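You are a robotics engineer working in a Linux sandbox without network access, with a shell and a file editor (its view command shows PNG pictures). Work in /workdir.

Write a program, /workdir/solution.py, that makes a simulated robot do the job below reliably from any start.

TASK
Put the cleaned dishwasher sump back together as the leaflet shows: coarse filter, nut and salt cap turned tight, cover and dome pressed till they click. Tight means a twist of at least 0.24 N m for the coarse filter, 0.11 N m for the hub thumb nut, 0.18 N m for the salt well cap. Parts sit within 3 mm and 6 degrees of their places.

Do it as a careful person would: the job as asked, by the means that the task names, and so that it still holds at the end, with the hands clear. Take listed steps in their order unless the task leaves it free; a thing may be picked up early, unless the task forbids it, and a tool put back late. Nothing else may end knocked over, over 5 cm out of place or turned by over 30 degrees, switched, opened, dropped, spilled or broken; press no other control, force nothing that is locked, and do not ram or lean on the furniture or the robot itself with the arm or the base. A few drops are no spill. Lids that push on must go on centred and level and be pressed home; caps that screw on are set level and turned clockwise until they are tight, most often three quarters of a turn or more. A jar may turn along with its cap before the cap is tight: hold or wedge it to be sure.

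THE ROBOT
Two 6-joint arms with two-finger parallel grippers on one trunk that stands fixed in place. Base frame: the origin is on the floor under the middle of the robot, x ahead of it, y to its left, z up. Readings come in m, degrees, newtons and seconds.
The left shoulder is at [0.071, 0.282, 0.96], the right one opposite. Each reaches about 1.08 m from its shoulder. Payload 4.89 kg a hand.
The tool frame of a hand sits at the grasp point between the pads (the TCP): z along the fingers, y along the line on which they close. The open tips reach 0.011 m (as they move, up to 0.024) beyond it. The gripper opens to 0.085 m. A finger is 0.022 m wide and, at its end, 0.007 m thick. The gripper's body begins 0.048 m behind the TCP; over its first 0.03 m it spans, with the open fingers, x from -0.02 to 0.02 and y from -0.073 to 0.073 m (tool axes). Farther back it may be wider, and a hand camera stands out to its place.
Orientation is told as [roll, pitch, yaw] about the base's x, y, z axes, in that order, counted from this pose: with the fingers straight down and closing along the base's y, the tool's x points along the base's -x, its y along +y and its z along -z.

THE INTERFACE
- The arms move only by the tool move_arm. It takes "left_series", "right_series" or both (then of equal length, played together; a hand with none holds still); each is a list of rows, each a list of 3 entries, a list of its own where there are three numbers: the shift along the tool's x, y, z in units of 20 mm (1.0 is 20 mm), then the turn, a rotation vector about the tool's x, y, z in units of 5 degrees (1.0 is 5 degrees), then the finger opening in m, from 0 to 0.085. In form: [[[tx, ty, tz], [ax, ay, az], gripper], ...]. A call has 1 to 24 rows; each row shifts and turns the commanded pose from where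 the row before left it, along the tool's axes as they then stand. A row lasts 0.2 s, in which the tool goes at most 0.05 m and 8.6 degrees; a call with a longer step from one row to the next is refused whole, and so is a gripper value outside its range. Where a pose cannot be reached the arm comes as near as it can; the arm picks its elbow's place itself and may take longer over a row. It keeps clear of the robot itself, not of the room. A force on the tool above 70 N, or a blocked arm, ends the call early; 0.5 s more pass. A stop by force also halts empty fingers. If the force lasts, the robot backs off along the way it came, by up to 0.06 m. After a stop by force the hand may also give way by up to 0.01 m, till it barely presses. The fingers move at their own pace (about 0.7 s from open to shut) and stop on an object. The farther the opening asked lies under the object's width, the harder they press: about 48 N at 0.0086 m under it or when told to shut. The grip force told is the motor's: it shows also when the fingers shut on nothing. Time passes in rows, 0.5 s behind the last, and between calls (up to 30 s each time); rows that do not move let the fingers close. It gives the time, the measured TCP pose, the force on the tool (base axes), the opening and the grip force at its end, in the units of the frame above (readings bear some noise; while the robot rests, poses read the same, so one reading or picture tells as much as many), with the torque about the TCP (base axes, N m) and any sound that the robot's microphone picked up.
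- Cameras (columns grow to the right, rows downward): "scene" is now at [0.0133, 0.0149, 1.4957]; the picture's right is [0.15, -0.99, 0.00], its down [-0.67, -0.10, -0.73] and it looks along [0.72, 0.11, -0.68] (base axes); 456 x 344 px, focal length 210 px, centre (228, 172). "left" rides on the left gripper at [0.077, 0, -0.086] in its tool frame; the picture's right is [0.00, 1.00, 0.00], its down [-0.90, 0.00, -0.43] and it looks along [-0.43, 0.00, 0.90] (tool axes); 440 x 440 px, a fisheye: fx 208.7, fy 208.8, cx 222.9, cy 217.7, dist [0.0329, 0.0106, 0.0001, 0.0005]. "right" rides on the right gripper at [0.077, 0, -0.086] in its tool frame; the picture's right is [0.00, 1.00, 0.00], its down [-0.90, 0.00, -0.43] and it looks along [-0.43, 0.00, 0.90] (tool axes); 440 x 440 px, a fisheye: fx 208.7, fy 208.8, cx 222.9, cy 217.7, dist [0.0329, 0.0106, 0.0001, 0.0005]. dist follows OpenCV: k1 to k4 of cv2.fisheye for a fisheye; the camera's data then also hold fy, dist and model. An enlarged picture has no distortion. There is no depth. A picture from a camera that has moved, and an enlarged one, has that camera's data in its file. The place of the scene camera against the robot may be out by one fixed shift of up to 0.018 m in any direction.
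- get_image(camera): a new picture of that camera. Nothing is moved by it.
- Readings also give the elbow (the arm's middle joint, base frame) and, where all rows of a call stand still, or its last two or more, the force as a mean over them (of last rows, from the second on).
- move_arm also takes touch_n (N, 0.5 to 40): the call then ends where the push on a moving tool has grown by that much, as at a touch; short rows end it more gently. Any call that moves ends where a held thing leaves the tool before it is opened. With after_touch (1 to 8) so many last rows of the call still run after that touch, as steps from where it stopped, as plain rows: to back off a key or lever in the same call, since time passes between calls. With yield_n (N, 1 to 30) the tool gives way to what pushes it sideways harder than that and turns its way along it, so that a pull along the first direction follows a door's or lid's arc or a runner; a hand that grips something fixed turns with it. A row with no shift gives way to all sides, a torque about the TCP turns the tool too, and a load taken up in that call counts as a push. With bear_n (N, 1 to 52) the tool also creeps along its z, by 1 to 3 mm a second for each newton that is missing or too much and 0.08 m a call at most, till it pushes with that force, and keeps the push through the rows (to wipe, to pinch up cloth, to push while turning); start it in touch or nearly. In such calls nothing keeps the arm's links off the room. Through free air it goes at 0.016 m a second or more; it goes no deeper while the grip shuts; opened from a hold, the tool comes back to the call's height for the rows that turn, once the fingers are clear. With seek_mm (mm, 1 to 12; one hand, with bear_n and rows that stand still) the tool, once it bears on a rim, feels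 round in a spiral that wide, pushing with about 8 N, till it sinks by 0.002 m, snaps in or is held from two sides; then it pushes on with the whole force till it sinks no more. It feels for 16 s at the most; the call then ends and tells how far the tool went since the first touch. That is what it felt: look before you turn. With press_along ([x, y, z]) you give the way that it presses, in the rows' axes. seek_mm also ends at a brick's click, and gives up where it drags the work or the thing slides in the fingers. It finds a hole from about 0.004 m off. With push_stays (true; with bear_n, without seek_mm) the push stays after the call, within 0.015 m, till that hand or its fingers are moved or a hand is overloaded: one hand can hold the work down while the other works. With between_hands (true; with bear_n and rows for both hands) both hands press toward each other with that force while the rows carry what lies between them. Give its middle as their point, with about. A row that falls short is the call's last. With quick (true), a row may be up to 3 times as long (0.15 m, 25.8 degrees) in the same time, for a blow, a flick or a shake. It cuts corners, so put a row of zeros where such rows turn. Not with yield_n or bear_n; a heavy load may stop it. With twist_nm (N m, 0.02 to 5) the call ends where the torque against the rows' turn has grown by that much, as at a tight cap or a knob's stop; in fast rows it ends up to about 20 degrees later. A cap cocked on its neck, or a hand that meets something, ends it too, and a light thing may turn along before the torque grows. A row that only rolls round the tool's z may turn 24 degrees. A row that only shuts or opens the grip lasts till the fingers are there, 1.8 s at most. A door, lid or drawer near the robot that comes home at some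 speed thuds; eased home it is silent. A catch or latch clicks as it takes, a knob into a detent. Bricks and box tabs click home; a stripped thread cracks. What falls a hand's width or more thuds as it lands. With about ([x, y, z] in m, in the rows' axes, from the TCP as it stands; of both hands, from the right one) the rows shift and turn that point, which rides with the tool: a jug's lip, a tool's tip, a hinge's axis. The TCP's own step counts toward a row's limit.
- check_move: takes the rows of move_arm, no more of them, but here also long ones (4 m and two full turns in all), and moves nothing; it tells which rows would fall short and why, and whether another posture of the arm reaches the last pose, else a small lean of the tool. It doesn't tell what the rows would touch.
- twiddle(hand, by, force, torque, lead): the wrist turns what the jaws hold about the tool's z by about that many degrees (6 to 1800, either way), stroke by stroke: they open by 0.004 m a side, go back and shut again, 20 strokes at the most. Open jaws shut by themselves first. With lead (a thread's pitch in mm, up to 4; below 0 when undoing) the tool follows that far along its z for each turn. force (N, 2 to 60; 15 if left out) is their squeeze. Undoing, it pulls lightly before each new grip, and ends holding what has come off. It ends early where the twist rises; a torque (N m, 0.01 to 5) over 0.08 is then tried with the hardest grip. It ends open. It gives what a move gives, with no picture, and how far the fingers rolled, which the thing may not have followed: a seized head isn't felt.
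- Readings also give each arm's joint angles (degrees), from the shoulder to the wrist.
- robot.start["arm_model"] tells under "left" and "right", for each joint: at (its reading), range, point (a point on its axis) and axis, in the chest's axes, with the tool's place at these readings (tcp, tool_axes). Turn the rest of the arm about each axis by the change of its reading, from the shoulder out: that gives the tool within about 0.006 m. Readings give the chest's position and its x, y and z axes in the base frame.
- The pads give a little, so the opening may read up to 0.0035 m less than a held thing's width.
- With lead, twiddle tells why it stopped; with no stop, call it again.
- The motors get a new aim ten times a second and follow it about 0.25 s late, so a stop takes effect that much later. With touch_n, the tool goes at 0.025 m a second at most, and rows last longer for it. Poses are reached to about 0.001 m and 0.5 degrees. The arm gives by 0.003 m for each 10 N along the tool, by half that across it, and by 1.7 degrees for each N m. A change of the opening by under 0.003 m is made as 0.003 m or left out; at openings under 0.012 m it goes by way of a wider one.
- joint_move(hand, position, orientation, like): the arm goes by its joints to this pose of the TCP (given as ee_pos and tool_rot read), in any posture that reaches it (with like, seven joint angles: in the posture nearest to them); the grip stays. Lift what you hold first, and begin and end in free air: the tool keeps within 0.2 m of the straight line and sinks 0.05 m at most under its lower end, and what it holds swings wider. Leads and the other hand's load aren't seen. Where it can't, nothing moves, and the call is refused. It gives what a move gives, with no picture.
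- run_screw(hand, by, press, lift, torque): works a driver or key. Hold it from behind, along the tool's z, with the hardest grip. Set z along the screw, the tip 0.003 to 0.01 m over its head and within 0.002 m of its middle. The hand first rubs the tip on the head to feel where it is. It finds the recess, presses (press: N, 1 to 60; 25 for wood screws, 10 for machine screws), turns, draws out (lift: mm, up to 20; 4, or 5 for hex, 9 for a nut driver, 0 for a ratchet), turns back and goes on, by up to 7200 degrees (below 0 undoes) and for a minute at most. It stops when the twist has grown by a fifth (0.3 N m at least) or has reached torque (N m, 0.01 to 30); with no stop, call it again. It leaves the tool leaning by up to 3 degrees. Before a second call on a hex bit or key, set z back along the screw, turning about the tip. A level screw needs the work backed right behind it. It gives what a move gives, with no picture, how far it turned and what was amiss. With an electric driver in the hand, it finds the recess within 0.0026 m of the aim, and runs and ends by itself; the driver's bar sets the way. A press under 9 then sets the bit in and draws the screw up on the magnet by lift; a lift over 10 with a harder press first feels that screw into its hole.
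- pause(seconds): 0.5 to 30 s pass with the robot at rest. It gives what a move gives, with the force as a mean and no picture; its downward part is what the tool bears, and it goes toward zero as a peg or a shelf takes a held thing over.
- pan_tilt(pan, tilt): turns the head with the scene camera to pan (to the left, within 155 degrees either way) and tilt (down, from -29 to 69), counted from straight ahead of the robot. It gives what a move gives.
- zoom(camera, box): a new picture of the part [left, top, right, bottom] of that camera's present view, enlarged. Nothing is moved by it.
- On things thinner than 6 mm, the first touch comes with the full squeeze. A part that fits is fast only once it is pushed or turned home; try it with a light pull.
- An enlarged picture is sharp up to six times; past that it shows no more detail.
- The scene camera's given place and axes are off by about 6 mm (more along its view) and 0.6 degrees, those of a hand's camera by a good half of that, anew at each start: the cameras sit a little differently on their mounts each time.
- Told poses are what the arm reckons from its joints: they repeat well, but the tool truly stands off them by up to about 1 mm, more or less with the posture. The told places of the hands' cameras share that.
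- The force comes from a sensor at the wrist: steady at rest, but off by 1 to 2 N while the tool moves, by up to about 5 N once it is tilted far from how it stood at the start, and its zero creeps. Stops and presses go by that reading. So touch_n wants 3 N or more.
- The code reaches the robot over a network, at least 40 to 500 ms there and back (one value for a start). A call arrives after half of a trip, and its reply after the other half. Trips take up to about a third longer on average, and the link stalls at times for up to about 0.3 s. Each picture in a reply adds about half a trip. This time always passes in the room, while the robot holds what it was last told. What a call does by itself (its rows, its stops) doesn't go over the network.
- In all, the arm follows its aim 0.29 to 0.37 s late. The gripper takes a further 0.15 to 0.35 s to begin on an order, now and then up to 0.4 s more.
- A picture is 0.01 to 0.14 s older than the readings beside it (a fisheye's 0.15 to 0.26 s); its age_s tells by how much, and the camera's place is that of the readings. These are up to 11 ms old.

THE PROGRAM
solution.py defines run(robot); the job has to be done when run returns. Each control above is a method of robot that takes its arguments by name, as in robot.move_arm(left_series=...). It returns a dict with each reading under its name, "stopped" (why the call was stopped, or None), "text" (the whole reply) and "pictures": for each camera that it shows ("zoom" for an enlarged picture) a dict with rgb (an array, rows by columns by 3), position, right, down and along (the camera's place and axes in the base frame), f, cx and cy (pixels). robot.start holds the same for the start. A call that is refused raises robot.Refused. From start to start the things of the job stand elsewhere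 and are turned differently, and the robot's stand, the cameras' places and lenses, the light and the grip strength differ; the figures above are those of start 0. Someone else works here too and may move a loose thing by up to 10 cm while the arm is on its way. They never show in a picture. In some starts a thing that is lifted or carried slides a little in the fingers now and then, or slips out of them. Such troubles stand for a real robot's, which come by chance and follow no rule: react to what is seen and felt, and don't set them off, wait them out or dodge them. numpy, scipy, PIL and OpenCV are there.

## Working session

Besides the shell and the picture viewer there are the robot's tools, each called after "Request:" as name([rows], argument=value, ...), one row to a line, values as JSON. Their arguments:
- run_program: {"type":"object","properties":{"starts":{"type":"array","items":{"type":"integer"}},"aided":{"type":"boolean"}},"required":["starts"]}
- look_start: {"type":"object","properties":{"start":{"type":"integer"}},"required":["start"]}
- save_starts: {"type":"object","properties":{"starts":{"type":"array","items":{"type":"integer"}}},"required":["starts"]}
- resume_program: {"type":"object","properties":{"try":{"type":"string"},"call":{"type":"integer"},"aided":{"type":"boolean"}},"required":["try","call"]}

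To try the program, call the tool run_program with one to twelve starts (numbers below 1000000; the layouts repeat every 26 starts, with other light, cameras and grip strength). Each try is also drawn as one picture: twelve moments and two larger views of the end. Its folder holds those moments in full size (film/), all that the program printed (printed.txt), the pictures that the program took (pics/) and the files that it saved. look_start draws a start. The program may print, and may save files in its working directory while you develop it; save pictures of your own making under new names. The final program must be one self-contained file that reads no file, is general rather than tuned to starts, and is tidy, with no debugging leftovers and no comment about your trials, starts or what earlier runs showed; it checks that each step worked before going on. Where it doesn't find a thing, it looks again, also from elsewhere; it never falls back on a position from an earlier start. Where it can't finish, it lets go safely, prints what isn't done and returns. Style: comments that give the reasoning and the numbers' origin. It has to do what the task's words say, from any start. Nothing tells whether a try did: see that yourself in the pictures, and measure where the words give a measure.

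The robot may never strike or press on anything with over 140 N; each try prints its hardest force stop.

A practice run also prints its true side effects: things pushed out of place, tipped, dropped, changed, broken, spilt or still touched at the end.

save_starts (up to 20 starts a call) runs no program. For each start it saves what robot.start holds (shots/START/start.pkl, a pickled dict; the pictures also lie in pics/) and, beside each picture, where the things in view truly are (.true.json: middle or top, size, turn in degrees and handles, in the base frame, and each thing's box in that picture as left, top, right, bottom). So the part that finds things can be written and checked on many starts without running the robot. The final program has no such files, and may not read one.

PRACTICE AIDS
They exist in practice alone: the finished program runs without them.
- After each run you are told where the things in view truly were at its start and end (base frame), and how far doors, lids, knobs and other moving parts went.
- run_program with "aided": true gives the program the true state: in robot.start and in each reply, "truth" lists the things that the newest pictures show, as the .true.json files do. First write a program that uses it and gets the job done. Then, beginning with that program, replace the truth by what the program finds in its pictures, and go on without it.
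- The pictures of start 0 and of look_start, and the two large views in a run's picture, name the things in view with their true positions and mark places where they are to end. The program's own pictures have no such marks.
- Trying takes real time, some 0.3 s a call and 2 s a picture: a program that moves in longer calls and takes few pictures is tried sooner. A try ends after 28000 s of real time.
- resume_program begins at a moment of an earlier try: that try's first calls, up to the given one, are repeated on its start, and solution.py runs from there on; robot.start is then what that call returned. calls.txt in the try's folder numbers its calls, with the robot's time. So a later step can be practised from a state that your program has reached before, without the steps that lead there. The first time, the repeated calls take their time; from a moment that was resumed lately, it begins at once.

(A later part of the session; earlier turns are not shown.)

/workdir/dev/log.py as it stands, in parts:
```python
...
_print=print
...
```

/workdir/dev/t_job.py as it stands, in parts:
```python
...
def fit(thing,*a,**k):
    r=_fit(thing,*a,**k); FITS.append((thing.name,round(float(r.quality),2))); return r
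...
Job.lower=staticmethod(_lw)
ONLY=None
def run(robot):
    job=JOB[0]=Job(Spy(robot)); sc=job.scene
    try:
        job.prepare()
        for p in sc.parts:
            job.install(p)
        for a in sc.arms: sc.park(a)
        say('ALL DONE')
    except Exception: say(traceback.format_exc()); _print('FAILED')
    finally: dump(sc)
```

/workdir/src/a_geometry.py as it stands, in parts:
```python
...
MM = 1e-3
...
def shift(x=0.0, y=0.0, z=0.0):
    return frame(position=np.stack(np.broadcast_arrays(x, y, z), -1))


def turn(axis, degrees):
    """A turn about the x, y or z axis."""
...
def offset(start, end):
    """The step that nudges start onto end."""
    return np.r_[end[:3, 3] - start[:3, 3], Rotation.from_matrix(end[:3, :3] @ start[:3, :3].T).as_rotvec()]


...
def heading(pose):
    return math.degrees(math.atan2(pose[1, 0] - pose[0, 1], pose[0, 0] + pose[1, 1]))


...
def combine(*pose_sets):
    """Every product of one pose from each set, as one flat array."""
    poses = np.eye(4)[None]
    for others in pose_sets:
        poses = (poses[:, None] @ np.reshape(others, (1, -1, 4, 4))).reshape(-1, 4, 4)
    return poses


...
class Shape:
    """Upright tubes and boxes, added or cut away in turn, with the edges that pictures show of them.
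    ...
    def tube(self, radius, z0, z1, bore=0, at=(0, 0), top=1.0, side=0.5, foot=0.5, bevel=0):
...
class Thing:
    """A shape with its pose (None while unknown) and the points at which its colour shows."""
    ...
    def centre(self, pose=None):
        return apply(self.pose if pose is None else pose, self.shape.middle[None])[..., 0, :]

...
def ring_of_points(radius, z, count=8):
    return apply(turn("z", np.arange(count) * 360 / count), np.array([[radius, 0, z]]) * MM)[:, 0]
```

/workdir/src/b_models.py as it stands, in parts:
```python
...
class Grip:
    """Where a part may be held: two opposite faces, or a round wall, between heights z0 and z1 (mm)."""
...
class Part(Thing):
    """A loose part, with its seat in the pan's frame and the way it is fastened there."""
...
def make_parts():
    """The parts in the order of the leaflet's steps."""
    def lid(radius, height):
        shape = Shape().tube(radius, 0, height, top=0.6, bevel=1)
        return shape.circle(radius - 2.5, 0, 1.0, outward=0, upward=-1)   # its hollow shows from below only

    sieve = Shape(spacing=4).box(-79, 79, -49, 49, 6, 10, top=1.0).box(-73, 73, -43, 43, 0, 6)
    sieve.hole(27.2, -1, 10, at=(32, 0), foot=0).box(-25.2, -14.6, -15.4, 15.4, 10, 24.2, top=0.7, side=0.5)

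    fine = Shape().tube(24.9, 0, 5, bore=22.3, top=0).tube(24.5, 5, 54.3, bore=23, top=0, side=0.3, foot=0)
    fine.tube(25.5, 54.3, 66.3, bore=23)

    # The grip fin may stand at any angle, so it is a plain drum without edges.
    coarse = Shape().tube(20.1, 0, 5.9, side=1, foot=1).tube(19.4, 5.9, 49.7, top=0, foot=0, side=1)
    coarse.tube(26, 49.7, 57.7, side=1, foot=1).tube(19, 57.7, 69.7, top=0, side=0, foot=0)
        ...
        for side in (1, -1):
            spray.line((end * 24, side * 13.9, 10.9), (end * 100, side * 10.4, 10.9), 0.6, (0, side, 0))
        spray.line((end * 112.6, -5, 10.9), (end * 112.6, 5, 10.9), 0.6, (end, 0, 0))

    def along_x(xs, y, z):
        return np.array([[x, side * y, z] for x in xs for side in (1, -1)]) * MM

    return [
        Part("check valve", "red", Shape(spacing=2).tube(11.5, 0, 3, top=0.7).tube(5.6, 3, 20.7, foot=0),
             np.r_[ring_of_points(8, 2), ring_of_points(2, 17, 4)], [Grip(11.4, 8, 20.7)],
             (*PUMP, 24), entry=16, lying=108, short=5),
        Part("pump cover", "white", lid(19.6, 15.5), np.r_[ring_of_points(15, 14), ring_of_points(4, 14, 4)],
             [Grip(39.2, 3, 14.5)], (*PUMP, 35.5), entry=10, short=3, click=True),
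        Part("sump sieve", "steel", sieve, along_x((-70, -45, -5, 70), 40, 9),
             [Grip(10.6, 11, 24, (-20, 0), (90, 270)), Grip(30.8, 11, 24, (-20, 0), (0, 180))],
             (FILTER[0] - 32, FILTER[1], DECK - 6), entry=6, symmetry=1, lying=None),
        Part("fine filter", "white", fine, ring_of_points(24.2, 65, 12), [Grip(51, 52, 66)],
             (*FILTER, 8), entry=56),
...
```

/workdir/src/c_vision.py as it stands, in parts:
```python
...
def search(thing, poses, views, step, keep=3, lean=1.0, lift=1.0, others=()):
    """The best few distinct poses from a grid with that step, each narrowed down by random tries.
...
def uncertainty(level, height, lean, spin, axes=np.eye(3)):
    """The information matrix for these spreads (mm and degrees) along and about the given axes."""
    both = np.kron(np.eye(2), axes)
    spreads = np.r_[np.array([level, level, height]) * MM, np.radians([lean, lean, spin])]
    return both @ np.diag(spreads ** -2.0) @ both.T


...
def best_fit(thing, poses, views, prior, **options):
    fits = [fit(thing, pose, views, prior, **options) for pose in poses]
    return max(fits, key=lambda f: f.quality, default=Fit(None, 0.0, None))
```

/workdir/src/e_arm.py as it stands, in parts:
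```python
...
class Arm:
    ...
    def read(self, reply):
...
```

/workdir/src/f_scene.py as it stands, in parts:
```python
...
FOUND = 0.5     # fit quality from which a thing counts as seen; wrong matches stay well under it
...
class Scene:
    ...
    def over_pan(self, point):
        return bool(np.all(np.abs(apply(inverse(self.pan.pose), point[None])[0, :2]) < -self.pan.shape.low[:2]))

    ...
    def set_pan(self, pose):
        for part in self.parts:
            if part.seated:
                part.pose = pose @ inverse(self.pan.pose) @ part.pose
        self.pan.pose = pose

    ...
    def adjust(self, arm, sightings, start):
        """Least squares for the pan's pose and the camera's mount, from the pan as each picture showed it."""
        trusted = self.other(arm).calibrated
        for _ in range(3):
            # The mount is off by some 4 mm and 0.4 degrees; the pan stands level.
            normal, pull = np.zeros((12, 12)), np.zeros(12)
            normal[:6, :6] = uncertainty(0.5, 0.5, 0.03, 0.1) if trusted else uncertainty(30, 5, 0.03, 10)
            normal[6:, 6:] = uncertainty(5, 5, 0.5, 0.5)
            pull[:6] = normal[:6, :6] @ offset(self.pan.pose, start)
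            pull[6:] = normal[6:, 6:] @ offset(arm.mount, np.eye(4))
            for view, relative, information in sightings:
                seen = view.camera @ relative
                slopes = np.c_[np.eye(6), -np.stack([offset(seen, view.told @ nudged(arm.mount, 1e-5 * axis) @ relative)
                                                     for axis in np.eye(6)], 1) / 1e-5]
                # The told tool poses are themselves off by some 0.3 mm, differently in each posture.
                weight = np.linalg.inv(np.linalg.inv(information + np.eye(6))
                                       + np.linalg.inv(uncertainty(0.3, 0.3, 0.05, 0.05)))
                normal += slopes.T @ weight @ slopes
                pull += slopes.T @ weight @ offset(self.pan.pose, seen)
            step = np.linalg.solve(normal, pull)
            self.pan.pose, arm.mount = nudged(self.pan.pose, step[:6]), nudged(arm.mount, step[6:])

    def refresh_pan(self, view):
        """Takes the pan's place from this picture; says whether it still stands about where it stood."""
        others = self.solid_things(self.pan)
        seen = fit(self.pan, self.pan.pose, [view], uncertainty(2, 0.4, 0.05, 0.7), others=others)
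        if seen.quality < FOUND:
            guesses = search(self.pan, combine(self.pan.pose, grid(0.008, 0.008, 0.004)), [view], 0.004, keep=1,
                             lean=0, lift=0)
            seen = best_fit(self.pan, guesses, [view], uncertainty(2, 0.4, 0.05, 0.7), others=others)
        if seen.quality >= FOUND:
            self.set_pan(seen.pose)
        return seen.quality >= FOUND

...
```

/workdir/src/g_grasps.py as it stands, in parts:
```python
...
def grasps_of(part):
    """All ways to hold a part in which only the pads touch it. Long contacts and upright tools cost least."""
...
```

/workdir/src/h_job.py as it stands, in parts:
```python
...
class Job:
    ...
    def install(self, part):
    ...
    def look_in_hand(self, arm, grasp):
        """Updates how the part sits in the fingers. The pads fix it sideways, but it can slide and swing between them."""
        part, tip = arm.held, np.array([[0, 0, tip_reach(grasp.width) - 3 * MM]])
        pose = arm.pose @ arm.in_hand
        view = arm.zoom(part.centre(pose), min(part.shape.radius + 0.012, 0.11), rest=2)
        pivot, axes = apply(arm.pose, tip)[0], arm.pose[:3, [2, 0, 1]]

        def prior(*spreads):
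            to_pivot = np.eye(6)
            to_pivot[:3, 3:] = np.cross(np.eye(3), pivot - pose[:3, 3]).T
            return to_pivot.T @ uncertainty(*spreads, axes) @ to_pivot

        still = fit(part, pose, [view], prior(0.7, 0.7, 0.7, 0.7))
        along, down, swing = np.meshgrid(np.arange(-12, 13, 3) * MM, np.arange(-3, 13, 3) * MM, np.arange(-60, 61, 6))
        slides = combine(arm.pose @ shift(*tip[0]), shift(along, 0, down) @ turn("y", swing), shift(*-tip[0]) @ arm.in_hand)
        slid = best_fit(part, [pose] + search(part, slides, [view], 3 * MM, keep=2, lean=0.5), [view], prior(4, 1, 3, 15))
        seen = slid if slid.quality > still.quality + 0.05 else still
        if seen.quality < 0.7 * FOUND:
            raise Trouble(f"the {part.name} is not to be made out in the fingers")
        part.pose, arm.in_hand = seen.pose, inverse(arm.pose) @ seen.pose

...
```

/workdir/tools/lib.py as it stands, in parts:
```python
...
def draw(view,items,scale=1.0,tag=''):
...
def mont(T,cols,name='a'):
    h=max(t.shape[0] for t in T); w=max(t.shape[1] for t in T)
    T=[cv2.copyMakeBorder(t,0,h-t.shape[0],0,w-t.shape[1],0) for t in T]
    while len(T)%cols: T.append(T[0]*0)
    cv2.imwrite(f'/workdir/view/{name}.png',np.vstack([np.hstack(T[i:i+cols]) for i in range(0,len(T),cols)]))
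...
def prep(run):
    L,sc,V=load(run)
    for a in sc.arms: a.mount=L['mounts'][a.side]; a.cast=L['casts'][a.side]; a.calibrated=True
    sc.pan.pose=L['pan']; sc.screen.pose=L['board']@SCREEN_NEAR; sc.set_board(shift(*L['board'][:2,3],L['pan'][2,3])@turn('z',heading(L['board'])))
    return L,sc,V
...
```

View /workdir/view/a.png

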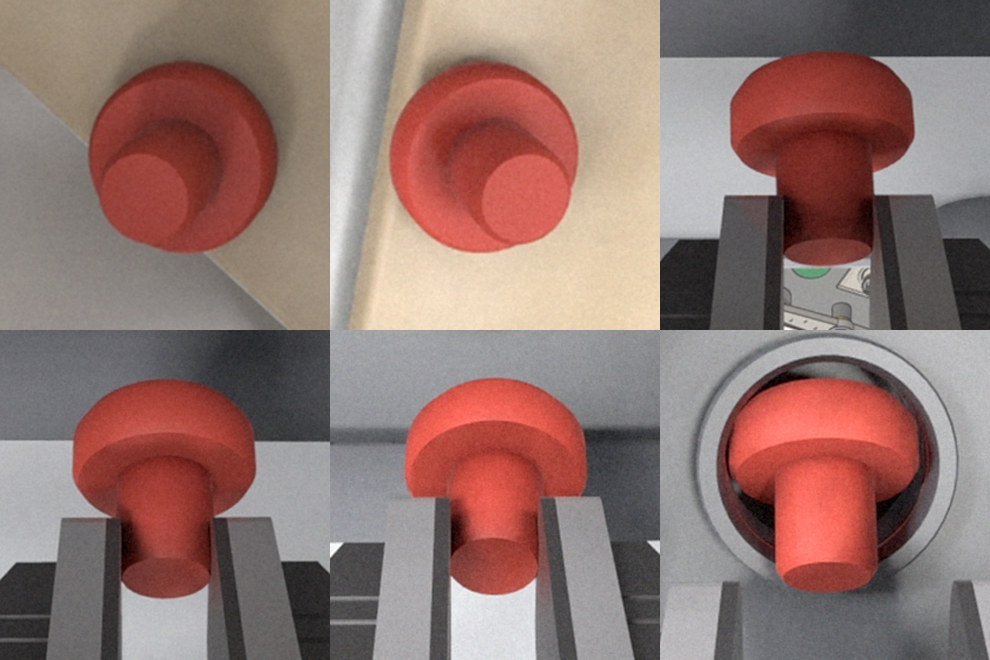

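```bash
cd /workdir && cat > tools/refine.py <<'E'
exec(open('/workdir/tools/lib.py').read())
def refine(make,params,cases,part,steps=(0.6,0.3,0.15),fixed=()):
    """cases: (views,pose,prior,others)"""
    def q(P):
        t=Thing('',make(**P),colour=part.colour,core=part.core)
        return np.mean([fit(t,pose,vs,prior,others=o,widths=(0.7,0.5,0.3,0.25,0.2)).quality for vs,pose,prior,o in cases])
    best=q(params); print('start',round(best,3))
    for st in steps:
        for _ in range(3):
            imp=False
            for k in params:
                if k in fixed: continue
                for d in (st,-st):
                    P={**params,k:round(params[k]+d,2)}; s=q(P)
                    if s>best+1e-3: best,params,imp=s,P,True; break
            if not imp: break
    print(round(best,3),params); return params
E
cat > tools/r1.py <<'E'
exec(open('/workdir/tools/refine.py').read())
L,sc,V=prep('023_start4'); p=sc.parts[0]
def make(R,z0,z1,rf,r,h): return Shape(spacing=1.5).tube(rf,0,z0,top=0,side=0).tube(R,z0,z1,top=0.7,foot=0.2,side=1).tube(r,z1,h,foot=0.2,side=1)
G=grasps_of(p)
cases=[([V[23],V[24]],V[25].d['parts'][p.name][0],uncertainty(2,.5,.3,10),[])]+[([V[i]],V[i].d['pose']@V[i].d['in_hand'],uncertainty(1,.7,3,10),[]) for i in (26,42,50,55,62,70,77)]
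P=refine(make,dict(R=11.4,z0=3,z1=7,rf=9.5,r=5.5,h=21),cases,p)
t=Thing('',make(**P),colour=p.colour,core=p.core); T=[]
for vs,pose,prior,o in cases[:6]:
    f=fit(t,pose,vs,prior); print(round(f.quality,2),offset(pose,f.pose)[:3]*1e3); T.append(draw(vs[0],[(t,f.pose)],0.8))
mont(T,3)
E
python tools/r1.py
```

```text
start 0.585
0.651 {'R': 11.4, 'z0': 2.4, 'z1': 6.7, 'rf': 9.65, 'r': 5.05, 'h': 21.45}
0.75 [ 0.08  0.   -0.12]
0.74 [-0.26 -0.36 -0.05]
0.72 [ 0.76 -0.39  0.  ]
0.74 [0.63 0.26 0.08]
0.73 [-0.66  0.09 -0.2 ]
0.73 [-0.81  0.47 -0.42]
```

View /workdir/view/a.png

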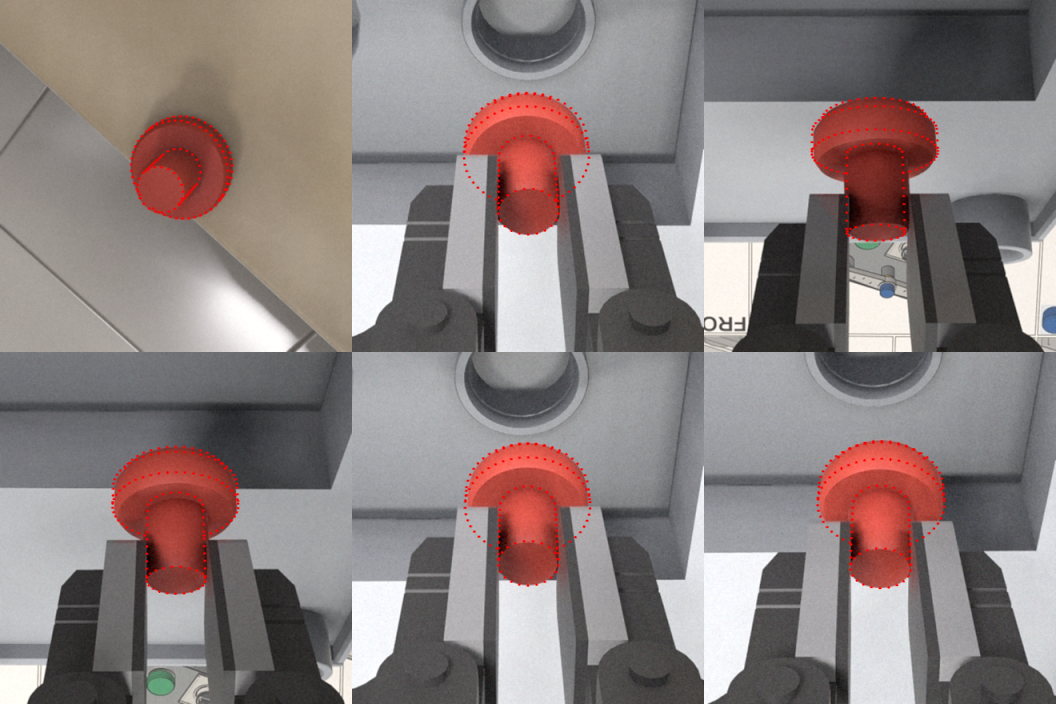

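```bash
cd /workdir && python - <<'E'
s=open('src/b_models.py').read()
s=s.replace('''        Part("check valve", "red", Shape(spacing=2).tube(11.5, 0, 3, top=0.7).tube(5.6, 3, 20.7, foot=0),
             np.r_[ring_of_points(8, 2), ring_of_points(2, 17, 4)], [Grip(11.4, 8, 20.7)],''','''        Part("check valve", "red", valve, np.r_[ring_of_points(8, 4), ring_of_points(2, 17, 4)], [Grip(11.2, 9, 21)],''')
s=s.replace('''    sieve = Shape(spacing=4)''','''    valve = Shape(spacing=1.7).tube(9.6, 0, 2.5, top=0, side=0).tube(11.4, 2.5, 6.8, top=0.7, side=1, foot=0.2)
    valve.tube(5.3, 6.8, 21.2, side=1, foot=0.2)

    sieve = Shape(spacing=4)''')
open('src/b_models.py','w').write(s)
s=open('src/h_job.py').read()
s=s.replace('''        along, down, swing = np.meshgrid(np.arange(-12, 13, 3) * MM, np.arange(-3, 13, 3) * MM, np.arange(-60, 61, 6))
        slides = combine(arm.pose @ shift(*tip[0]), shift(along, 0, down) @ turn("y", swing), shift(*-tip[0]) @ arm.in_hand)
        slid = best_fit(part, [pose] + search(part, slides, [view], 3 * MM, keep=2, lean=0.5), [view], prior(4, 1, 3, 15))
        seen = slid if slid.quality > still.quality + 0.05 else still
''','''        along, down, swing = np.meshgrid(np.arange(-12, 13, 3) * MM, np.arange(-3, 13, 3) * MM, np.arange(-60, 61, 6))
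        slides = combine(arm.pose @ shift(*tip[0]), shift(along, 0, down) @ turn("y", swing), shift(*-tip[0]) @ arm.in_hand)
        slid = best_fit(part, [pose] + search(part, slides, [view], 3 * MM, keep=2, lean=0.5), [view], prior(4, 1, 3, 15))
        seen = slid if slid.quality > still.quality + 0.22 else still
''')
open('src/h_job.py','w').write(s)
s=open('src/f_scene.py').read()
s=s.replace('''        if seen.quality >= FOUND:
            self.set_pan(seen.pose)
        return''','''        if seen.quality >= FOUND:
            self.set_pan(shift(*seen.pose[:2, 3], self.pan.pose[2, 3]) @ turn("z", heading(seen.pose)))
        return''')
s=s.replace("uncertainty(2, 0.4, 0.05, 0.7)","uncertainty(2, 0.05, 0.01, 0.7)")
s=s.replace("else uncertainty(30, 5, 0.03, 10)","else uncertainty(30, 5, 0.01, 10)").replace("uncertainty(0.5, 0.5, 0.03, 0.1)","uncertainty(0.5, 0.5, 0.01, 0.1)")
open('src/f_scene.py','w').write(s)
s=open('dev/t_job.py').read()
s=s.replace('''            job.install(p)
''','''            try: job.install(p)
            except Trouble: _print('FAILED',p.name); p.seated=p.pose is not None and sc.over_pan(p.centre())
''').replace("ONLY=None","STEPS_PER_PART=5; MAXT[0]=25")
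open('dev/t_job.py','w').write(s)
E
./mk t_job
```

```text
(no output)
```

Request:
run_program(starts=[4,0,3], aided=true)

```text
start 4: the program ran to its end; ended at 7512 s after 6272 calls; force stops 0; side effects: none; picture: runs/024_start4/film.png
truly, at the start (base frame, m): sump pan middle [0.847, 0.13, 0.812], turned -90.0 degrees; check valve middle [0.625, 0.426, 0.759], turned 84.0 degrees; sump sieve middle [0.785, 0.395, 0.761], turned -90.0 degrees; fine filter middle [0.649, 0.344, 0.782], turned 29.0 degrees; bearing ring middle [0.674, -0.035, 0.753], turned 55.0 degrees; short spray arm middle [0.67, 0.13, 0.757], turned -90.0 degrees; float middle [0.776, -0.175, 0.757], turned 141.0 degrees; salt seal middle [0.975, -0.094, 0.753], turned 58.0 degrees; feed pipe middle [0.674, -0.261, 0.784], turned 152.0 degrees; pump cover middle [0.896, 0.413, 0.757], turned 7.0 degrees; coarse filter middle [0.816, 0.525, 0.77], turned 61.0 degrees; hub thumb nut middle [0.717, -0.14, 0.758], turned 22.0 degrees; float dome middle [0.75, -0.073, 0.763], turned -138.0 degrees; salt well cap middle [0.865, -0.242, 0.758], turned 47.0 degrees
truly, at the end (base frame, m): sump pan middle [0.846, 0.13, 0.812], turned -89.0 degrees; check valve middle [0.786, 0.213, 0.786], turned 44.0 degrees; sump sieve middle [0.785, 0.393, 0.761], turned -89.0 degrees; fine filter middle [0.787, 0.147, 0.79], turned -48.0 degrees; bearing ring middle [0.674, -0.035, 0.753], turned 55.0 degrees; short spray arm middle [0.67, 0.13, 0.757], turned -90.0 degrees; float middle [0.776, -0.175, 0.757], turned 141.0 degrees; salt seal middle [0.975, -0.094, 0.753], turned 58.0 degrees; feed pipe middle [0.674, -0.261, 0.784], turned 152.0 degrees; pump cover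 middle [0.896, 0.41, 0.757], turned -1.0 degrees; coarse filter middle [0.787, 0.147, 0.808], turned -4.0 degrees; hub thumb nut middle [0.717, -0.14, 0.758], turned 22.0 degrees; float dome middle [0.75, -0.073, 0.763], turned -138.0 degrees; salt well cap middle [0.865, -0.242, 0.758], turned 47.0 degrees; sump board middle [0.819, 0.129, 0.75], turned -90.0 degrees; sump leaflet middle [1.155, 0.187, 0.873], turned -93.0 degrees
FAILED check valve
FAILED pump cover
FAILED sump sieve
FAILED

start 0: the program ran to its end; ended at 1590 s after 888 calls; force stops 0; side effects: su pipe is still touched; picture: runs/024_start0/film.png
truly, at the start (base frame, m): sump pan middle [0.894, 0.091, 0.812], turned 86.0 degrees; check valve middle [0.696, 0.319, 0.759], turned -54.0 degrees; sump sieve middle [0.835, 0.395, 0.761], turned -90.0 degrees; fine filter middle [0.73, 0.4, 0.782], turned -90.0 degrees; bearing ring middle [0.693, -0.038, 0.753], turned -115.0 degrees; short spray arm middle [0.72, 0.13, 0.757], turned -90.0 degrees; float middle [0.905, -0.269, 0.757], turned 119.0 degrees; salt seal middle [0.746, -0.219, 0.753], turned 67.0 degrees; feed pipe middle [0.915, -0.13, 0.784], turned 93.0 degrees; pump cover middle [0.688, 0.462, 0.757], turned 83.0 degrees; coarse filter middle [0.963, 0.458, 0.773], turned -146.0 degrees; hub thumb nut middle [0.691, -0.112, 0.758], turned 20.0 degrees; float dome middle [0.87, -0.187, 0.763], turned 172.0 degrees; salt well cap middle [0.998, -0.129, 0.758], turned -128.0 degrees
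truly, at the end (base frame, m): sump pan middle [0.894, 0.091, 0.812], turned 86.0 degrees; check valve middle [0.948, 0.002, 0.785], turned -78.0 degrees; sump sieve middle [0.836, 0.396, 0.761], turned -90.0 degrees; fine filter middle [0.952, 0.069, 0.79], turned -109.0 degrees; bearing ring middle [0.693, -0.038, 0.753], turned -115.0 degrees; short spray arm middle [0.72, 0.13, 0.757], turned -90.0 degrees; float middle [0.905, -0.269, 0.757], turned 119.0 degrees; salt seal middle [0.746, -0.219, 0.753], turned 67.0 degrees; feed pipe middle [0.81, -0.03, 0.877], turned 88.0 degrees; pump cover middle [0.688, 0.46, 0.757], turned 84.0 degrees; coarse filter middle [0.952, 0.069, 0.808], turned 10.0 degrees; hub thumb nut middle [0.691, -0.112, 0.758], turned 20.0 degrees; float dome middle [0.87, -0.187, 0.763], turned 172.0 degrees; salt well cap middle [0.998, -0.129, 0.758], turned -128.0 degrees; sump board middle [0.87, 0.13, 0.75], turned -90.0 degrees; sump leaflet middle [1.213, 0.039, 0.873], turned -95.0 degrees
FAILED pump cover
FAILED sump sieve
FAILED

start 3: the program ran to its end; ended at 1412 s after 715 calls; force stops 0; side effects: su seal is still touched; picture: runs/024_start3/film.png
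truly, at the start (base frame, m): sump pan middle [0.847, 0.03, 0.812], turned -90.0 degrees; check valve middle [0.671, 0.215, 0.759], turned -67.0 degrees; sump sieve middle [0.785, 0.295, 0.761], turned -90.0 degrees; fine filter middle [0.642, 0.299, 0.782], turned 105.0 degrees; bearing ring middle [0.655, -0.129, 0.753], turned 5.0 degrees; short spray arm middle [0.655, 0.062, 0.757], turned -90.0 degrees; float middle [0.661, -0.191, 0.757], turned 87.0 degrees; salt seal middle [0.855, -0.369, 0.753], turned 100.0 degrees; feed pipe middle [0.935, -0.291, 0.784], turned -7.0 degrees; pump cover middle [0.641, 0.397, 0.757], turned -93.0 degrees; coarse filter middle [0.924, 0.3, 0.773], turned 88.0 degrees; hub thumb nut middle [0.68, -0.24, 0.758], turned -90.0 degrees; float dome middle [0.663, -0.347, 0.763], turned 11.0 degrees; salt well cap middle [0.816, -0.216, 0.758], turned -50.0 degrees
truly, at the end (base frame, m): sump pan middle [0.847, 0.03, 0.812], turned -90.0 degrees; check valve middle [0.757, 0.136, 0.794], turned 59.0 degrees; sump sieve middle [0.787, 0.294, 0.761], turned -91.0 degrees; fine filter middle [0.788, 0.048, 0.79], turned 91.0 degrees; bearing ring middle [0.655, -0.129, 0.753], turned 5.0 degrees; short spray arm middle [0.655, 0.062, 0.757], turned -90.0 degrees; float middle [0.661, -0.191, 0.757], turned 87.0 degrees; salt seal middle [0.856, -0.372, 0.752], turned 103.0 degrees; feed pipe middle [0.921, 0.155, 0.844], turned 17.0 degrees; pump cover middle [0.641, 0.395, 0.757], turned -86.0 degrees; coarse filter middle [0.94, 0.3, 0.773], turned 9.0 degrees; hub thumb nut middle [0.68, -0.24, 0.758], turned -90.0 degrees; float dome middle [0.663, -0.347, 0.763], turned 11.0 degrees; salt well cap middle [0.816,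 -0.216, 0.758], turned -50.0 degrees; sump board middle [0.82, 0.03, 0.75], turned -90.0 degrees
FAILED check valve
FAILED pump cover
FAILED sump sieve
FAILED coarse filter
FAILED
```

```bash
cd /workdir; grep -v "  found" runs/024_start4/trace.txt | cut -c1-200 | head -150
```

```text
[15 34s v8 c8] right mount [-1.06  0.3  -3.68 -1.22  7.32  1.18] pan [835.32 128.13 748.98] yaw -90.1 tilt 0.0
[21 53s v11 c17] screen [-559.8   399.33  628.  ] yaw 156.0 tilt 20.0
[37 97s v17 c22] left mount [-3.07  3.09 -8.5  -6.71 -1.93  3.  ] pan [834.8  128.93 749.45] yaw -90.0 tilt 0.0
[49 117s v23 c52] ===== check valve
[53 155s v25 c54] inspect check valve True [625.17 425.28 749.54] yaw 9.0 tilt 0.0  truth-err [ 0.17 -0.72  1.14] ttilt 0  [0.79, 0.78, 0.79]
[53 155s v25 c55] carry left 2.1 pitch 8 w11 c1.8 tipz 16.2 seat
[66 183s v26 c56]   picked, corrected by [-0.78  0.09  0.04] gap 0.0116 20.9 [0.75]
[69 187s v27 c56]   in hand [-0.19  0.26 -0.27] [-0.06  0.08  0.01]  truth-err [-1.06  0.14  0.94] ttilt 0 [0.72, 0.72, 0.66, 0.71]
[70 187s v28 c56]   pan True [834.88 129.64 749.45] yaw -90.0 tilt 0.0 [0.63]
[76 198s v28 c56]   lowered, short 2.3 F [0.8 0.  1.1]
[83 211s v30 c58] inspect check valve True [788.09 214.52 775.72] yaw 0.0 tilt 0.3  truth-err [ 0.04 -0.46  1.32] ttilt 0 beside 0.4 above 2.3 deg 0.3 [0.78, 0.82, 0.66]
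[83 211s v30 c60] carry left 2.3 pitch 0 w11 c1.8 tipz 16.0 seat
[95 234s v31 c60]   picked, corrected by [ 0.05  0.03 -0.01] gap 0.0116 20.0 [0.74]
[98 237s v32 c61]   in hand [-0.17 -0.01 -0.16] [-0.    0.11  0.  ]  truth-err [-0.71 -0.21  0.17] ttilt 0 [0.71, 0.72, 0.72, 0.8]
[99 237s v33 c61]   pan True [835.   129.39 749.45] yaw -90.0 tilt 0.0 [0.64]
[103 246s v33 c61]   lowered, short 1.8 F [0.2 0.1 0.7]
[110 259s v35 c63] inspect check valve True [788.56 213.84 775.83] yaw 7.6 tilt 1.2  truth-err [-0.57 -0.98  1.43] ttilt 0 beside 0.8 above 2.4 deg 1.2 [0.83, 0.82, 0.66]
[110 259s v35 c64] carry left 2.4 pitch 0 w11 c1.8 tipz 16.0 seat
[122 282s v36 c64]   picked, corrected by [ 0.45  0.02 -0.03] gap 0.0116 20.4 [0.75]
[125 285s v37 c65]   in hand [0.6  0.12 0.34] [ 0.01  0.14 -0.  ]  truth-err [-0.17  0.22 -0.14] ttilt 1 [0.72, 0.78, 0.76, 0.79]
[126 285s v38 c65]   pan True [834.94 129.42 749.45] yaw -90.0 tilt 0.0 [0.61]
[132 296s v38 c65]   lowered, short 10.4 F [ 1.9 -0.7 -0.1]
[135 299s v39 c66]   in hand [ 0.79 -0.08  0.18] [ 0.02  0.31 -0.  ]  truth-err [-0.44  0.08 -0.08] ttilt 1 [0.7, 0.7, 0.75, 0.78]
[136 299s v40 c66]   pan True [834.92 129.2  749.45] yaw -90.0 tilt 0.0 [0.62]
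[142 310s v40 c66]   lowered, short 10.3 F [ 1.8 -0.2 -0.7]
[144 314s v40 c66]   lowered, short 2.0 F [0.6 0.1 0.6]
[151 326s v42 c68] inspect check valve True [788.46 214.16 776.05] yaw 0.0 tilt 1.0  truth-err [-0.49 -0.02  1.65] ttilt 0 beside 0.8 above 2.6 deg 1.0 [0.81, 0.82, 0.66]
[151 326s v42 c69] carry left 2.2 pitch 0 w11 c1.8 tipz 16.0 seat
[165 352s v43 c69]   picked, corrected by [ 0.08  0.2  -0.02] gap 0.0111 21.8 [0.79]
[168 355s v44 c70]   in hand [ 0.12 -0.02  0.04] [0.01 0.15 0.  ]  truth-err [ 0.01 -0.41  0.06] ttilt 0 [0.69, 0.68, 0.72, 0.73]
[169 355s v45 c70]   pan True [834.91 129.15 749.45] yaw -90.0 tilt 0.0 [0.62]
[175 365s v45 c70]   lowered, short 10.3 F [ 2.  -0.5 -1. ]
[178 368s v46 c71]   in hand [ 0.16  0.09 -0.01] [0.01 0.25 0.  ]  truth-err [-0.67 -0.3   0.21] ttilt 1 [0.73, 0.73, 0.76, 0.8]
[179 368s v47 c71]   pan True [834.75 129.56 749.45] yaw -89.8 tilt 0.0 [0.61]
[183 377s v47 c71]   lowered, short 10.7 F [ 2.  -0.4 -0.6]
[185 393s v47 c71]   lowered, short 1.9 F [0.2 0.1 0.3]
[192 405s v49 c73] inspect check valve True [787.91 214.11 776.15] yaw 0.2 tilt 1.9  truth-err [-0.45  0.12  0.74] ttilt 1 beside 0.5 above 2.7 deg 1.9 [0.79, 0.82, 0.6]
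[192 405s v49 c74] carry left 2.3 pitch 0 w11 c1.8 tipz 16.0 seat
[205 431s v50 c74]   picked, corrected by [-0.13 -0.05 -0.01] gap 0.0111 19.3 [0.76]
[208 434s v51 c75]   in hand [ 0.35 -0.04  0.42] [ 0.01 -0.1  -0.  ]  truth-err [-0.46 -0.25  1.38] ttilt 2 [0.73, 0.74, 0.82, 0.73]
[209 434s v52 c76]   pan False [834.75 129.56 749.45] yaw -89.8 tilt 0.0 [0.49, 0.45]
[209 434s v52 c76] TROUBLE the pan is no longer where it was
[212 438s v53 c77]   in hand [ 0.24 -0.16  0.44] [-0.01 -0.15 -0.  ]  truth-err [-0.67 -0.12  1.06] ttilt 3 [0.73, 0.71, 0.8, 0.75]
[214 443s v53 c77]   lowered, short 10.7 F [ 0.2  0.3 -0.2]
[217 449s v53 c77] TROUBLE check valve: the pan is no longer where it was
[217 449s v53 c77] ===== pump cover
[221 456s v55 c78] inspect pump cover True [896.05 412.24 749.78] yaw -2.8 tilt 0.0  truth-err [ 0.05 -0.76  0.53] ttilt 0  [0.75, 0.75, 0.75]
[221 456s v55 c80] carry left 1.0 pitch 0 w39 c0.9 tipz 4.5 seat
[235 484s v56 c80]   picked, corrected by [-0.2   0.23  0.01] gap 0.0389 18.3 [0.74]
[238 489s v57 c81]   in hand [-1.04 -0.07 -0.36] [ 0.13 -0.03  0.  ]  truth-err [-0.28  0.36  1.37] ttilt 0 [0.76, 0.61, 0.74, 0.64]
[239 489s v58 c81]   pan False [834.75 129.56 749.45] yaw -89.8 tilt 0.0 [0.39, 0.39]
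[239 489s v58 c81] TROUBLE the pan is no longer where it was
[242 495s v59 c82]   in hand [-0.65  0.14  0.32] [ 0.15 -0.07 -0.  ]  truth-err [-0.48  0.27  0.39] ttilt 0 [0.78, 0.77, 0.69, 0.67]
[245 503s v59 c82]   lowered, short -0.4 F [0.8 0.5 1.6]
[252 515s v61 c84] inspect pump cover True [896.21 411.79 749.56] yaw 11.9 tilt 0.0  truth-err [ 0.21 -0.21  0.31] ttilt 0  [0.74, 0.75, 0.75]
[252 515s v61 c85] carry left 1.0 pitch 0 w39 c0.9 tipz 4.5 seat
[265 541s v62 c85]   picked, corrected by [-0.12  0.21  0.02] gap 0.0389 18.4 [0.77]
[268 545s v63 c86]   in hand [-0.34 -0.02 -0.12] [ 0.03 -0.12 -0.  ]  truth-err [-0.18  0.11  0.23] ttilt 0 [0.8, 0.8, 0.77, 0.69]
[269 545s v64 c86]   pan False [834.75 129.56 749.45] yaw -89.8 tilt 0.0 [0.26, 0.26]
[269 545s v64 c86] TROUBLE the pan is no longer where it was
[272 551s v65 c87]   in hand [-0.02 -0.12  0.29] [ 0.02 -0.15  0.  ]  truth-err [0.23 0.15 0.41] ttilt 1 [0.78, 0.78, 0.69, 0.64]
[278 563s v65 c87]   lowered, short -0.1 F [-0.1  0.4  1. ]
[285 575s v67 c89] inspect pump cover True [895.24 412.05 749.85] yaw 0.4 tilt 0.0  truth-err [-0.76  0.05  0.6 ] ttilt 0  [0.75, 0.75, 0.75, 0.75, 0.75, 0.75, 0.75, 0.75, 0.75, 0.75, 0.75, 0.75, 0.76
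[285 575s v67 c91] carry left 1.0 pitch 0 w39 c0.9 tipz 4.5 seat
[299 602s v68 c91]   picked, corrected by [ 0.16  0.11 -0.05] gap 0.0383 17.9 [0.75]
[302 607s v69 c91]   in hand [-0.71 -0.17 -0.26] [ 0.03 -0.2  -0.  ]  truth-err [ 0.04 -0.12  0.17] ttilt 0 [0.72, 0.72, 0.72, 0.59]
[303 607s v70 c92]   pan False [834.75 129.56 749.45] yaw -89.8 tilt 0.0 [0.42, 0.42]
[303 607s v70 c92] TROUBLE the pan is no longer where it was
[306 613s v71 c93]   in hand [-0.27 -0.08  0.13] [-0.03 -0.39 -0.  ]  truth-err [ 0.04 -0.33 -0.12] ttilt 1 [0.78, 0.79, 0.74, 0.65]
[311 623s v71 c93]   lowered, short -0.6 F [ 0.3 -0.4  1.7]
[318 635s v73 c94] inspect pump cover True [895.45 411.95 749.61] yaw 7.0 tilt 0.0  truth-err [-0.55 -0.05  0.36] ttilt 0  [0.78, 0.77, 0.78]
[318 635s v73 c96] carry left 1.0 pitch 0 w39 c0.9 tipz 4.5 seat
[330 658s v74 c96]   picked, corrected by [ 0.07 -0.06  0.01] gap 0.0389 18.0 [0.77]
[333 662s v75 c97]   in hand [-0.13 -0.48  0.01] [ 0.09 -0.23 -0.  ]  truth-err [ 0.25 -0.31  0.39] ttilt 0 [0.69, 0.68, 0.73, 0.67]
[334 662s v76 c98]   pan False [834.75 129.56 749.45] yaw -89.8 tilt 0.0 [0.41, 0.4]
[334 662s v76 c98] TROUBLE the pan is no longer where it was
[337 668s v77 c98]   in hand [-0.18  0.05  0.1 ] [ 0.19 -0.37 -0.  ]  truth-err [-0.52  0.52  0.3 ] ttilt 0 [0.76, 0.77, 0.76, 0.64]
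[343 680s v77 c98]   lowered, short -0.1 F [0.5 0.  0.8]
[350 692s v79 c100] inspect pump cover True [895.58 410.51 749.53] yaw 6.9 tilt 0.0  truth-err [-0.42 -0.49  0.28] ttilt 0  [0.76, 0.76, 0.76]
[350 692s v79 c102] carry left 1.0 pitch 0 w39 c0.9 tipz 4.5 seat
[364 720s v80 c102]   picked, corrected by [ 0.2  -0.1   0.01] gap 0.0389 18.9 [0.78]
[367 724s v81 c103]   in hand [-0.45 -0.39  0.02] [ 0.01 -0.24 -0.  ]  truth-err [-0.42  0.28  1.29] ttilt 0 [0.74, 0.73, 0.74, 0.56]
[368 724s v82 c103]   pan False [834.75 129.56 749.45] yaw -89.8 tilt 0.0 [0.4, 0.4]
[368 724s v82 c103] TROUBLE the pan is no longer where it was
[371 730s v83 c104]   in hand [-0.38  0.26  0.4 ] [ 0.   -0.31 -0.  ]  truth-err [ 0.14 -0.42  0.31] ttilt 1 [0.76, 0.77, 0.62, 0.69]
[374 738s v83 c104]   lowered, short -0.1 F [0.4 0.  2. ]
[377 744s v83 c104] TROUBLE pump cover: the pan is no longer where it was
[377 744s v83 c104] ===== sump sieve
[381 750s v85 c106] inspect sump sieve True [784.98 394.31 748.82] yaw -90.1 tilt 0.1  truth-err [-0.03 -0.68 -0.08] ttilt 0  [0.82, 0.82, 0.82]
[381 750s v85 c106] carry left 1.0 pitch 0 w11 c0.9 tipz 14.0 seat
[395 774s v86 c106]   picked, corrected by [-0.33  0.06  0.  ] gap 0.0119 24.8 [0.8]
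[398 778s v87 c107]   in hand [ 0.47  0.04 -0.8 ] [-0.17  0.01  0.06]  truth-err [-0.28 -0.44  0.33] ttilt 0 [0.65, 0.65, 0.62, 0.49]
[399 778s v88 c108]   pan False [834.75 129.56 749.45] yaw -89.8 tilt 0.0 [0.32, 0.31]
[399 778s v88 c108] TROUBLE the pan is no longer where it was
[402 784s v89 c108]   in hand [ 0.34  0.33 -0.76] [-0.1   0.07  0.12]  truth-err [-0.54  0.37 -0.41] ttilt 0 [0.8, 0.8, 0.8, 0.45]
[408 795s v89 c108]   lowered, short 0.3 F [ 0.5 -0.6  1.1]
[415 807s v91 c110] inspect sump sieve True [785.   393.5  748.93] yaw -89.9 tilt 0.1  truth-err [-0.02 -0.48  0.03] ttilt 0  [0.82, 0.82, 0.83]
[415 807s v91 c110] carry left 1.0 pitch 0 w11 c0.9 tipz 14.0 seat
[427 829s v92 c110]   picked, corrected by [ 0.15 -0.19 -0.04] gap 0.0119 24.6 [0.82]
[430 832s v93 c111]   in hand [-0.23  0.1  -0.45] [-0.13 -0.14 -0.01]  truth-err [-0.66 -0.54  0.38] ttilt 1 [0.64, 0.64, 0.51, 0.46]
[431 832s v94 c112]   pan False [834.75 129.56 749.45] yaw -89.8 tilt 0.0 [0.38, 0.36]
[431 832s v94 c112] TROUBLE the pan is no longer where it was
[434 838s v95 c113]   in hand [ 0.03  0.17 -0.59] [-0.03 -0.13  0.16]  truth-err [ 0.01 -0.09  0.35] ttilt 0 [0.82, 0.82, 0.82, 0.37]
[440 849s v95 c113]   lowered, short 0.0 F [ 0.4 -0.8  0.8]
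[447 861s v97 c114] inspect sump sieve True [785.31 393.81 748.83] yaw -89.8 tilt 0.1  truth-err [-0.69 -0.17 -0.07] ttilt 0  [0.83, 0.83, 0.83]
[447 861s v97 c115] carry left 1.0 pitch 0 w11 c0.9 tipz 14.0 seat
[461 886s v98 c115]   picked, corrected by [-0.03 -0.27  0.01] gap 0.0119 25.1 [0.81]
[464 890s v99 c115]   in hand [-0.56  0.13  0.5 ] [ 0.03 -0.28 -0.09]  truth-err [-0.39 -0.01 -0.07] ttilt 0 [0.62, 0.62, 0.64, 0.51]
[465 890s v100 c116]   pan False [834.75 129.56 749.45] yaw -89.8 tilt 0.0 [0.41, 0.31]
[465 890s v100 c116] TROUBLE the pan is no longer where it was
[468 895s v101 c117]   in hand [-0.5  -0.02  0.28] [ 0.27 -0.25  0.07]  truth-err [-0.71 -0.06  0.52] ttilt 1 [0.81, 0.81, 0.81, 0.42]
[474 906s v101 c117]   lowered, short 0.1 F [ 0.6 -0.3  1.3]
[481 918s v103 c118] inspect sump sieve True [784.97 392.93 748.86] yaw -90.0 tilt 0.1  truth-err [-0.04 -0.05 -0.04] ttilt 0  [0.83, 0.83, 0.83]
[481 918s v103 c119] carry left 1.0 pitch 0 w11 c0.9 tipz 14.0 seat
[495 942s v104 c119]   picked, corrected by [-0.05 -0.24  0.06] gap 0.0119 25.0 [0.82]
[498 946s v105 c119]   in hand [0.28 0.2  0.49] [-0.35 -0.35 -0.01]  truth-err [-0.43 -0.37 -0.39] ttilt 1 [0.64, 0.64, 0.6, 0.44]
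[499 946s v106 c120]   pan False [834.75 129.56 749.45] yaw -89.8 tilt 0.0 [0.41, 0.48]
[499 946s v106 c120] TROUBLE the pan is no longer where it was
[502 951s v107 c121]   in hand [-0.17  0.15  0.49] [-0.11 -0.24  0.03]  truth-err [ 0.01 -0.42 -0.05] ttilt 1 [0.81, 0.81, 0.81, 0.41]
[505 958s v107 c121]   lowered, short 0.2 F [-0.5 -0.9  2.2]
[512 971s v109 c122] inspect sump sieve True [784.23 392.9  749.09] yaw -89.8 tilt 0.0  truth-err [-0.77 -0.09  0.19] ttilt 0  [0.83, 0.83, 0.83]
[512 971s v109 c123] carry left 1.0 pitch 0 w11 c0.9 tipz 14.0 seat
[526 995s v110 c123]   picked, corrected by [ 0.08 -0.39 -0.11] gap 0.0119 24.9 [0.82]
[529 999s v111 c123]   in hand [0.   0.14 0.1 ] [-0.14  0.06 -0.04]  truth-err [-0.73  0.36  0.24] ttilt 0 [0.64, 0.64, 0.65, 0.44]
[530 999s v112 c124]   pan False [834.75 129.56 749.45] yaw -89.8 tilt 0.0 [0.4, 0.36]
[530 999s v112 c124] TROUBLE the pan is no longer where it was
[533 1004s v113 c125]   in hand [ 0.09  0.12 -0.03] [0.09 0.2  0.11]  truth-err [-0.48  0.09 -0.43] ttilt 0 [0.82, 0.82, 0.82, 0.48]
[539 1016s v113 c125]   lowered, short -0.1 F [ 0.6 -0.6  1. ]
[542 1022s v113 c125] TROUBLE sump sieve: the pan is no longer where it was
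[542 1022s v113 c125] ===== fine filter
[546 1029s v115 c127] inspect fine filter True [648.81 343.41 749.28] yaw 12.5 tilt 0.0  truth-err [-0.19 -0.56  0.43] ttilt 0  [0.78, 0.77, 0.78]
[546 1029s v115 c129] carry left 1.0 pitch 0 w51 c0.9 tipz 56.0 seat
[558 1053s v116 c129]   picked, corrected by [-0.12 -0.06 -0.11] gap 0.0508 18.6 [0.77]
[561 1057s v117 c130]   in hand [-0.03 -0.38  0.08] [0.3  0.25 0.1 ]  truth-err [0.13 0.07 0.26] ttilt 0 [0.75, 0.75, 0.42, 0.48]
[562 1057s v118 c130]   pan True [834.64 129.08 749.45] yaw -90.1 tilt 0.0 [0.61]
[569 1073s v118 c130]   lowered, short -0.3 F [-0.2 -0.8  1.6]
[576 1085s v120 c133] inspect fine filter True [787.78 147.03 757.22] yaw -0.2 tilt 0.0  truth-err [-0.21 -0.97  0.37] ttilt 0 beside 0.3 above -0.2 deg 0.0 [0.75, 0.75, 0.75]
[576 1085s v120 c133] ===== coarse filter
[580 1093s v122 c136] inspect coarse filter True [799.31 494.14 769.83] yaw 60.6 tilt 90.2  truth-err [ 0.16 -0.36 -0.31] ttilt 90  [0.68, 0.69, 0.67, 0.41, 0.35, 0.42, 0.35, 0.39, 0.39, 0.39, 0.36, 0
[580 1093s v122 c137] carry left 4.9 pitch 52 w52 c3.6 tipz 56.8 seat
[589 1116s v123 c137]   picked, corrected by [-0.01 -0.1   0.14] gap 0.0524 17.9 [0.72]
[593 1124s v124 c138]   in hand [-0.35  0.19 -0.21] [-0.07 -0.4   0.11]  truth-err [-0.26 -0.01  0.67] ttilt 0 [0.75, 0.75, 0.76, 0.63]
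[594 1124s v125 c138]   pan True [834.71 129.26 749.45] yaw -90.0 tilt 0.0 [0.68]
[599 1136s v125 c138]   lowered, short 3.1 F [2.4 0.5 1.1]
[606 1150s v127 c142] inspect coarse filter True [787.71 147.   757.38] yaw 9.7 tilt 0.0  truth-err [ -0.3   -1.   -18.77] ttilt 0 beside 0.4 above -16.6 deg 0.0 [0.41, 0.63, 0.66, 0.22, 0.21, 0.24, 0
[606 1150s v127 c143] stroke left pitch 0 w52 c1.8 tipz 52.7 (np.float64(195.0), 225.0)
[608 1156s v128 c143]   pan True [834.72 128.98 749.45] yaw -90.1 tilt 0.0 [0.72]
[1958 2677s v128 c150] screwed False
[1962 2683s v130 c152] inspect coarse filter True [789.35 148.51 773.84] yaw -96.4 tilt 2.9  truth-err [0.05 0.28 0.64] ttilt 0 beside 0.4 above -0.2 deg 2.9 [0.67, 0.61, 0.47, 0.39, 0.25, 0.24, 0.32,
[1962 2683s v130 c153] stroke left pitch 0 w52 c1.8 tipz 52.7 (np.float64(195.0), 225.0)
```

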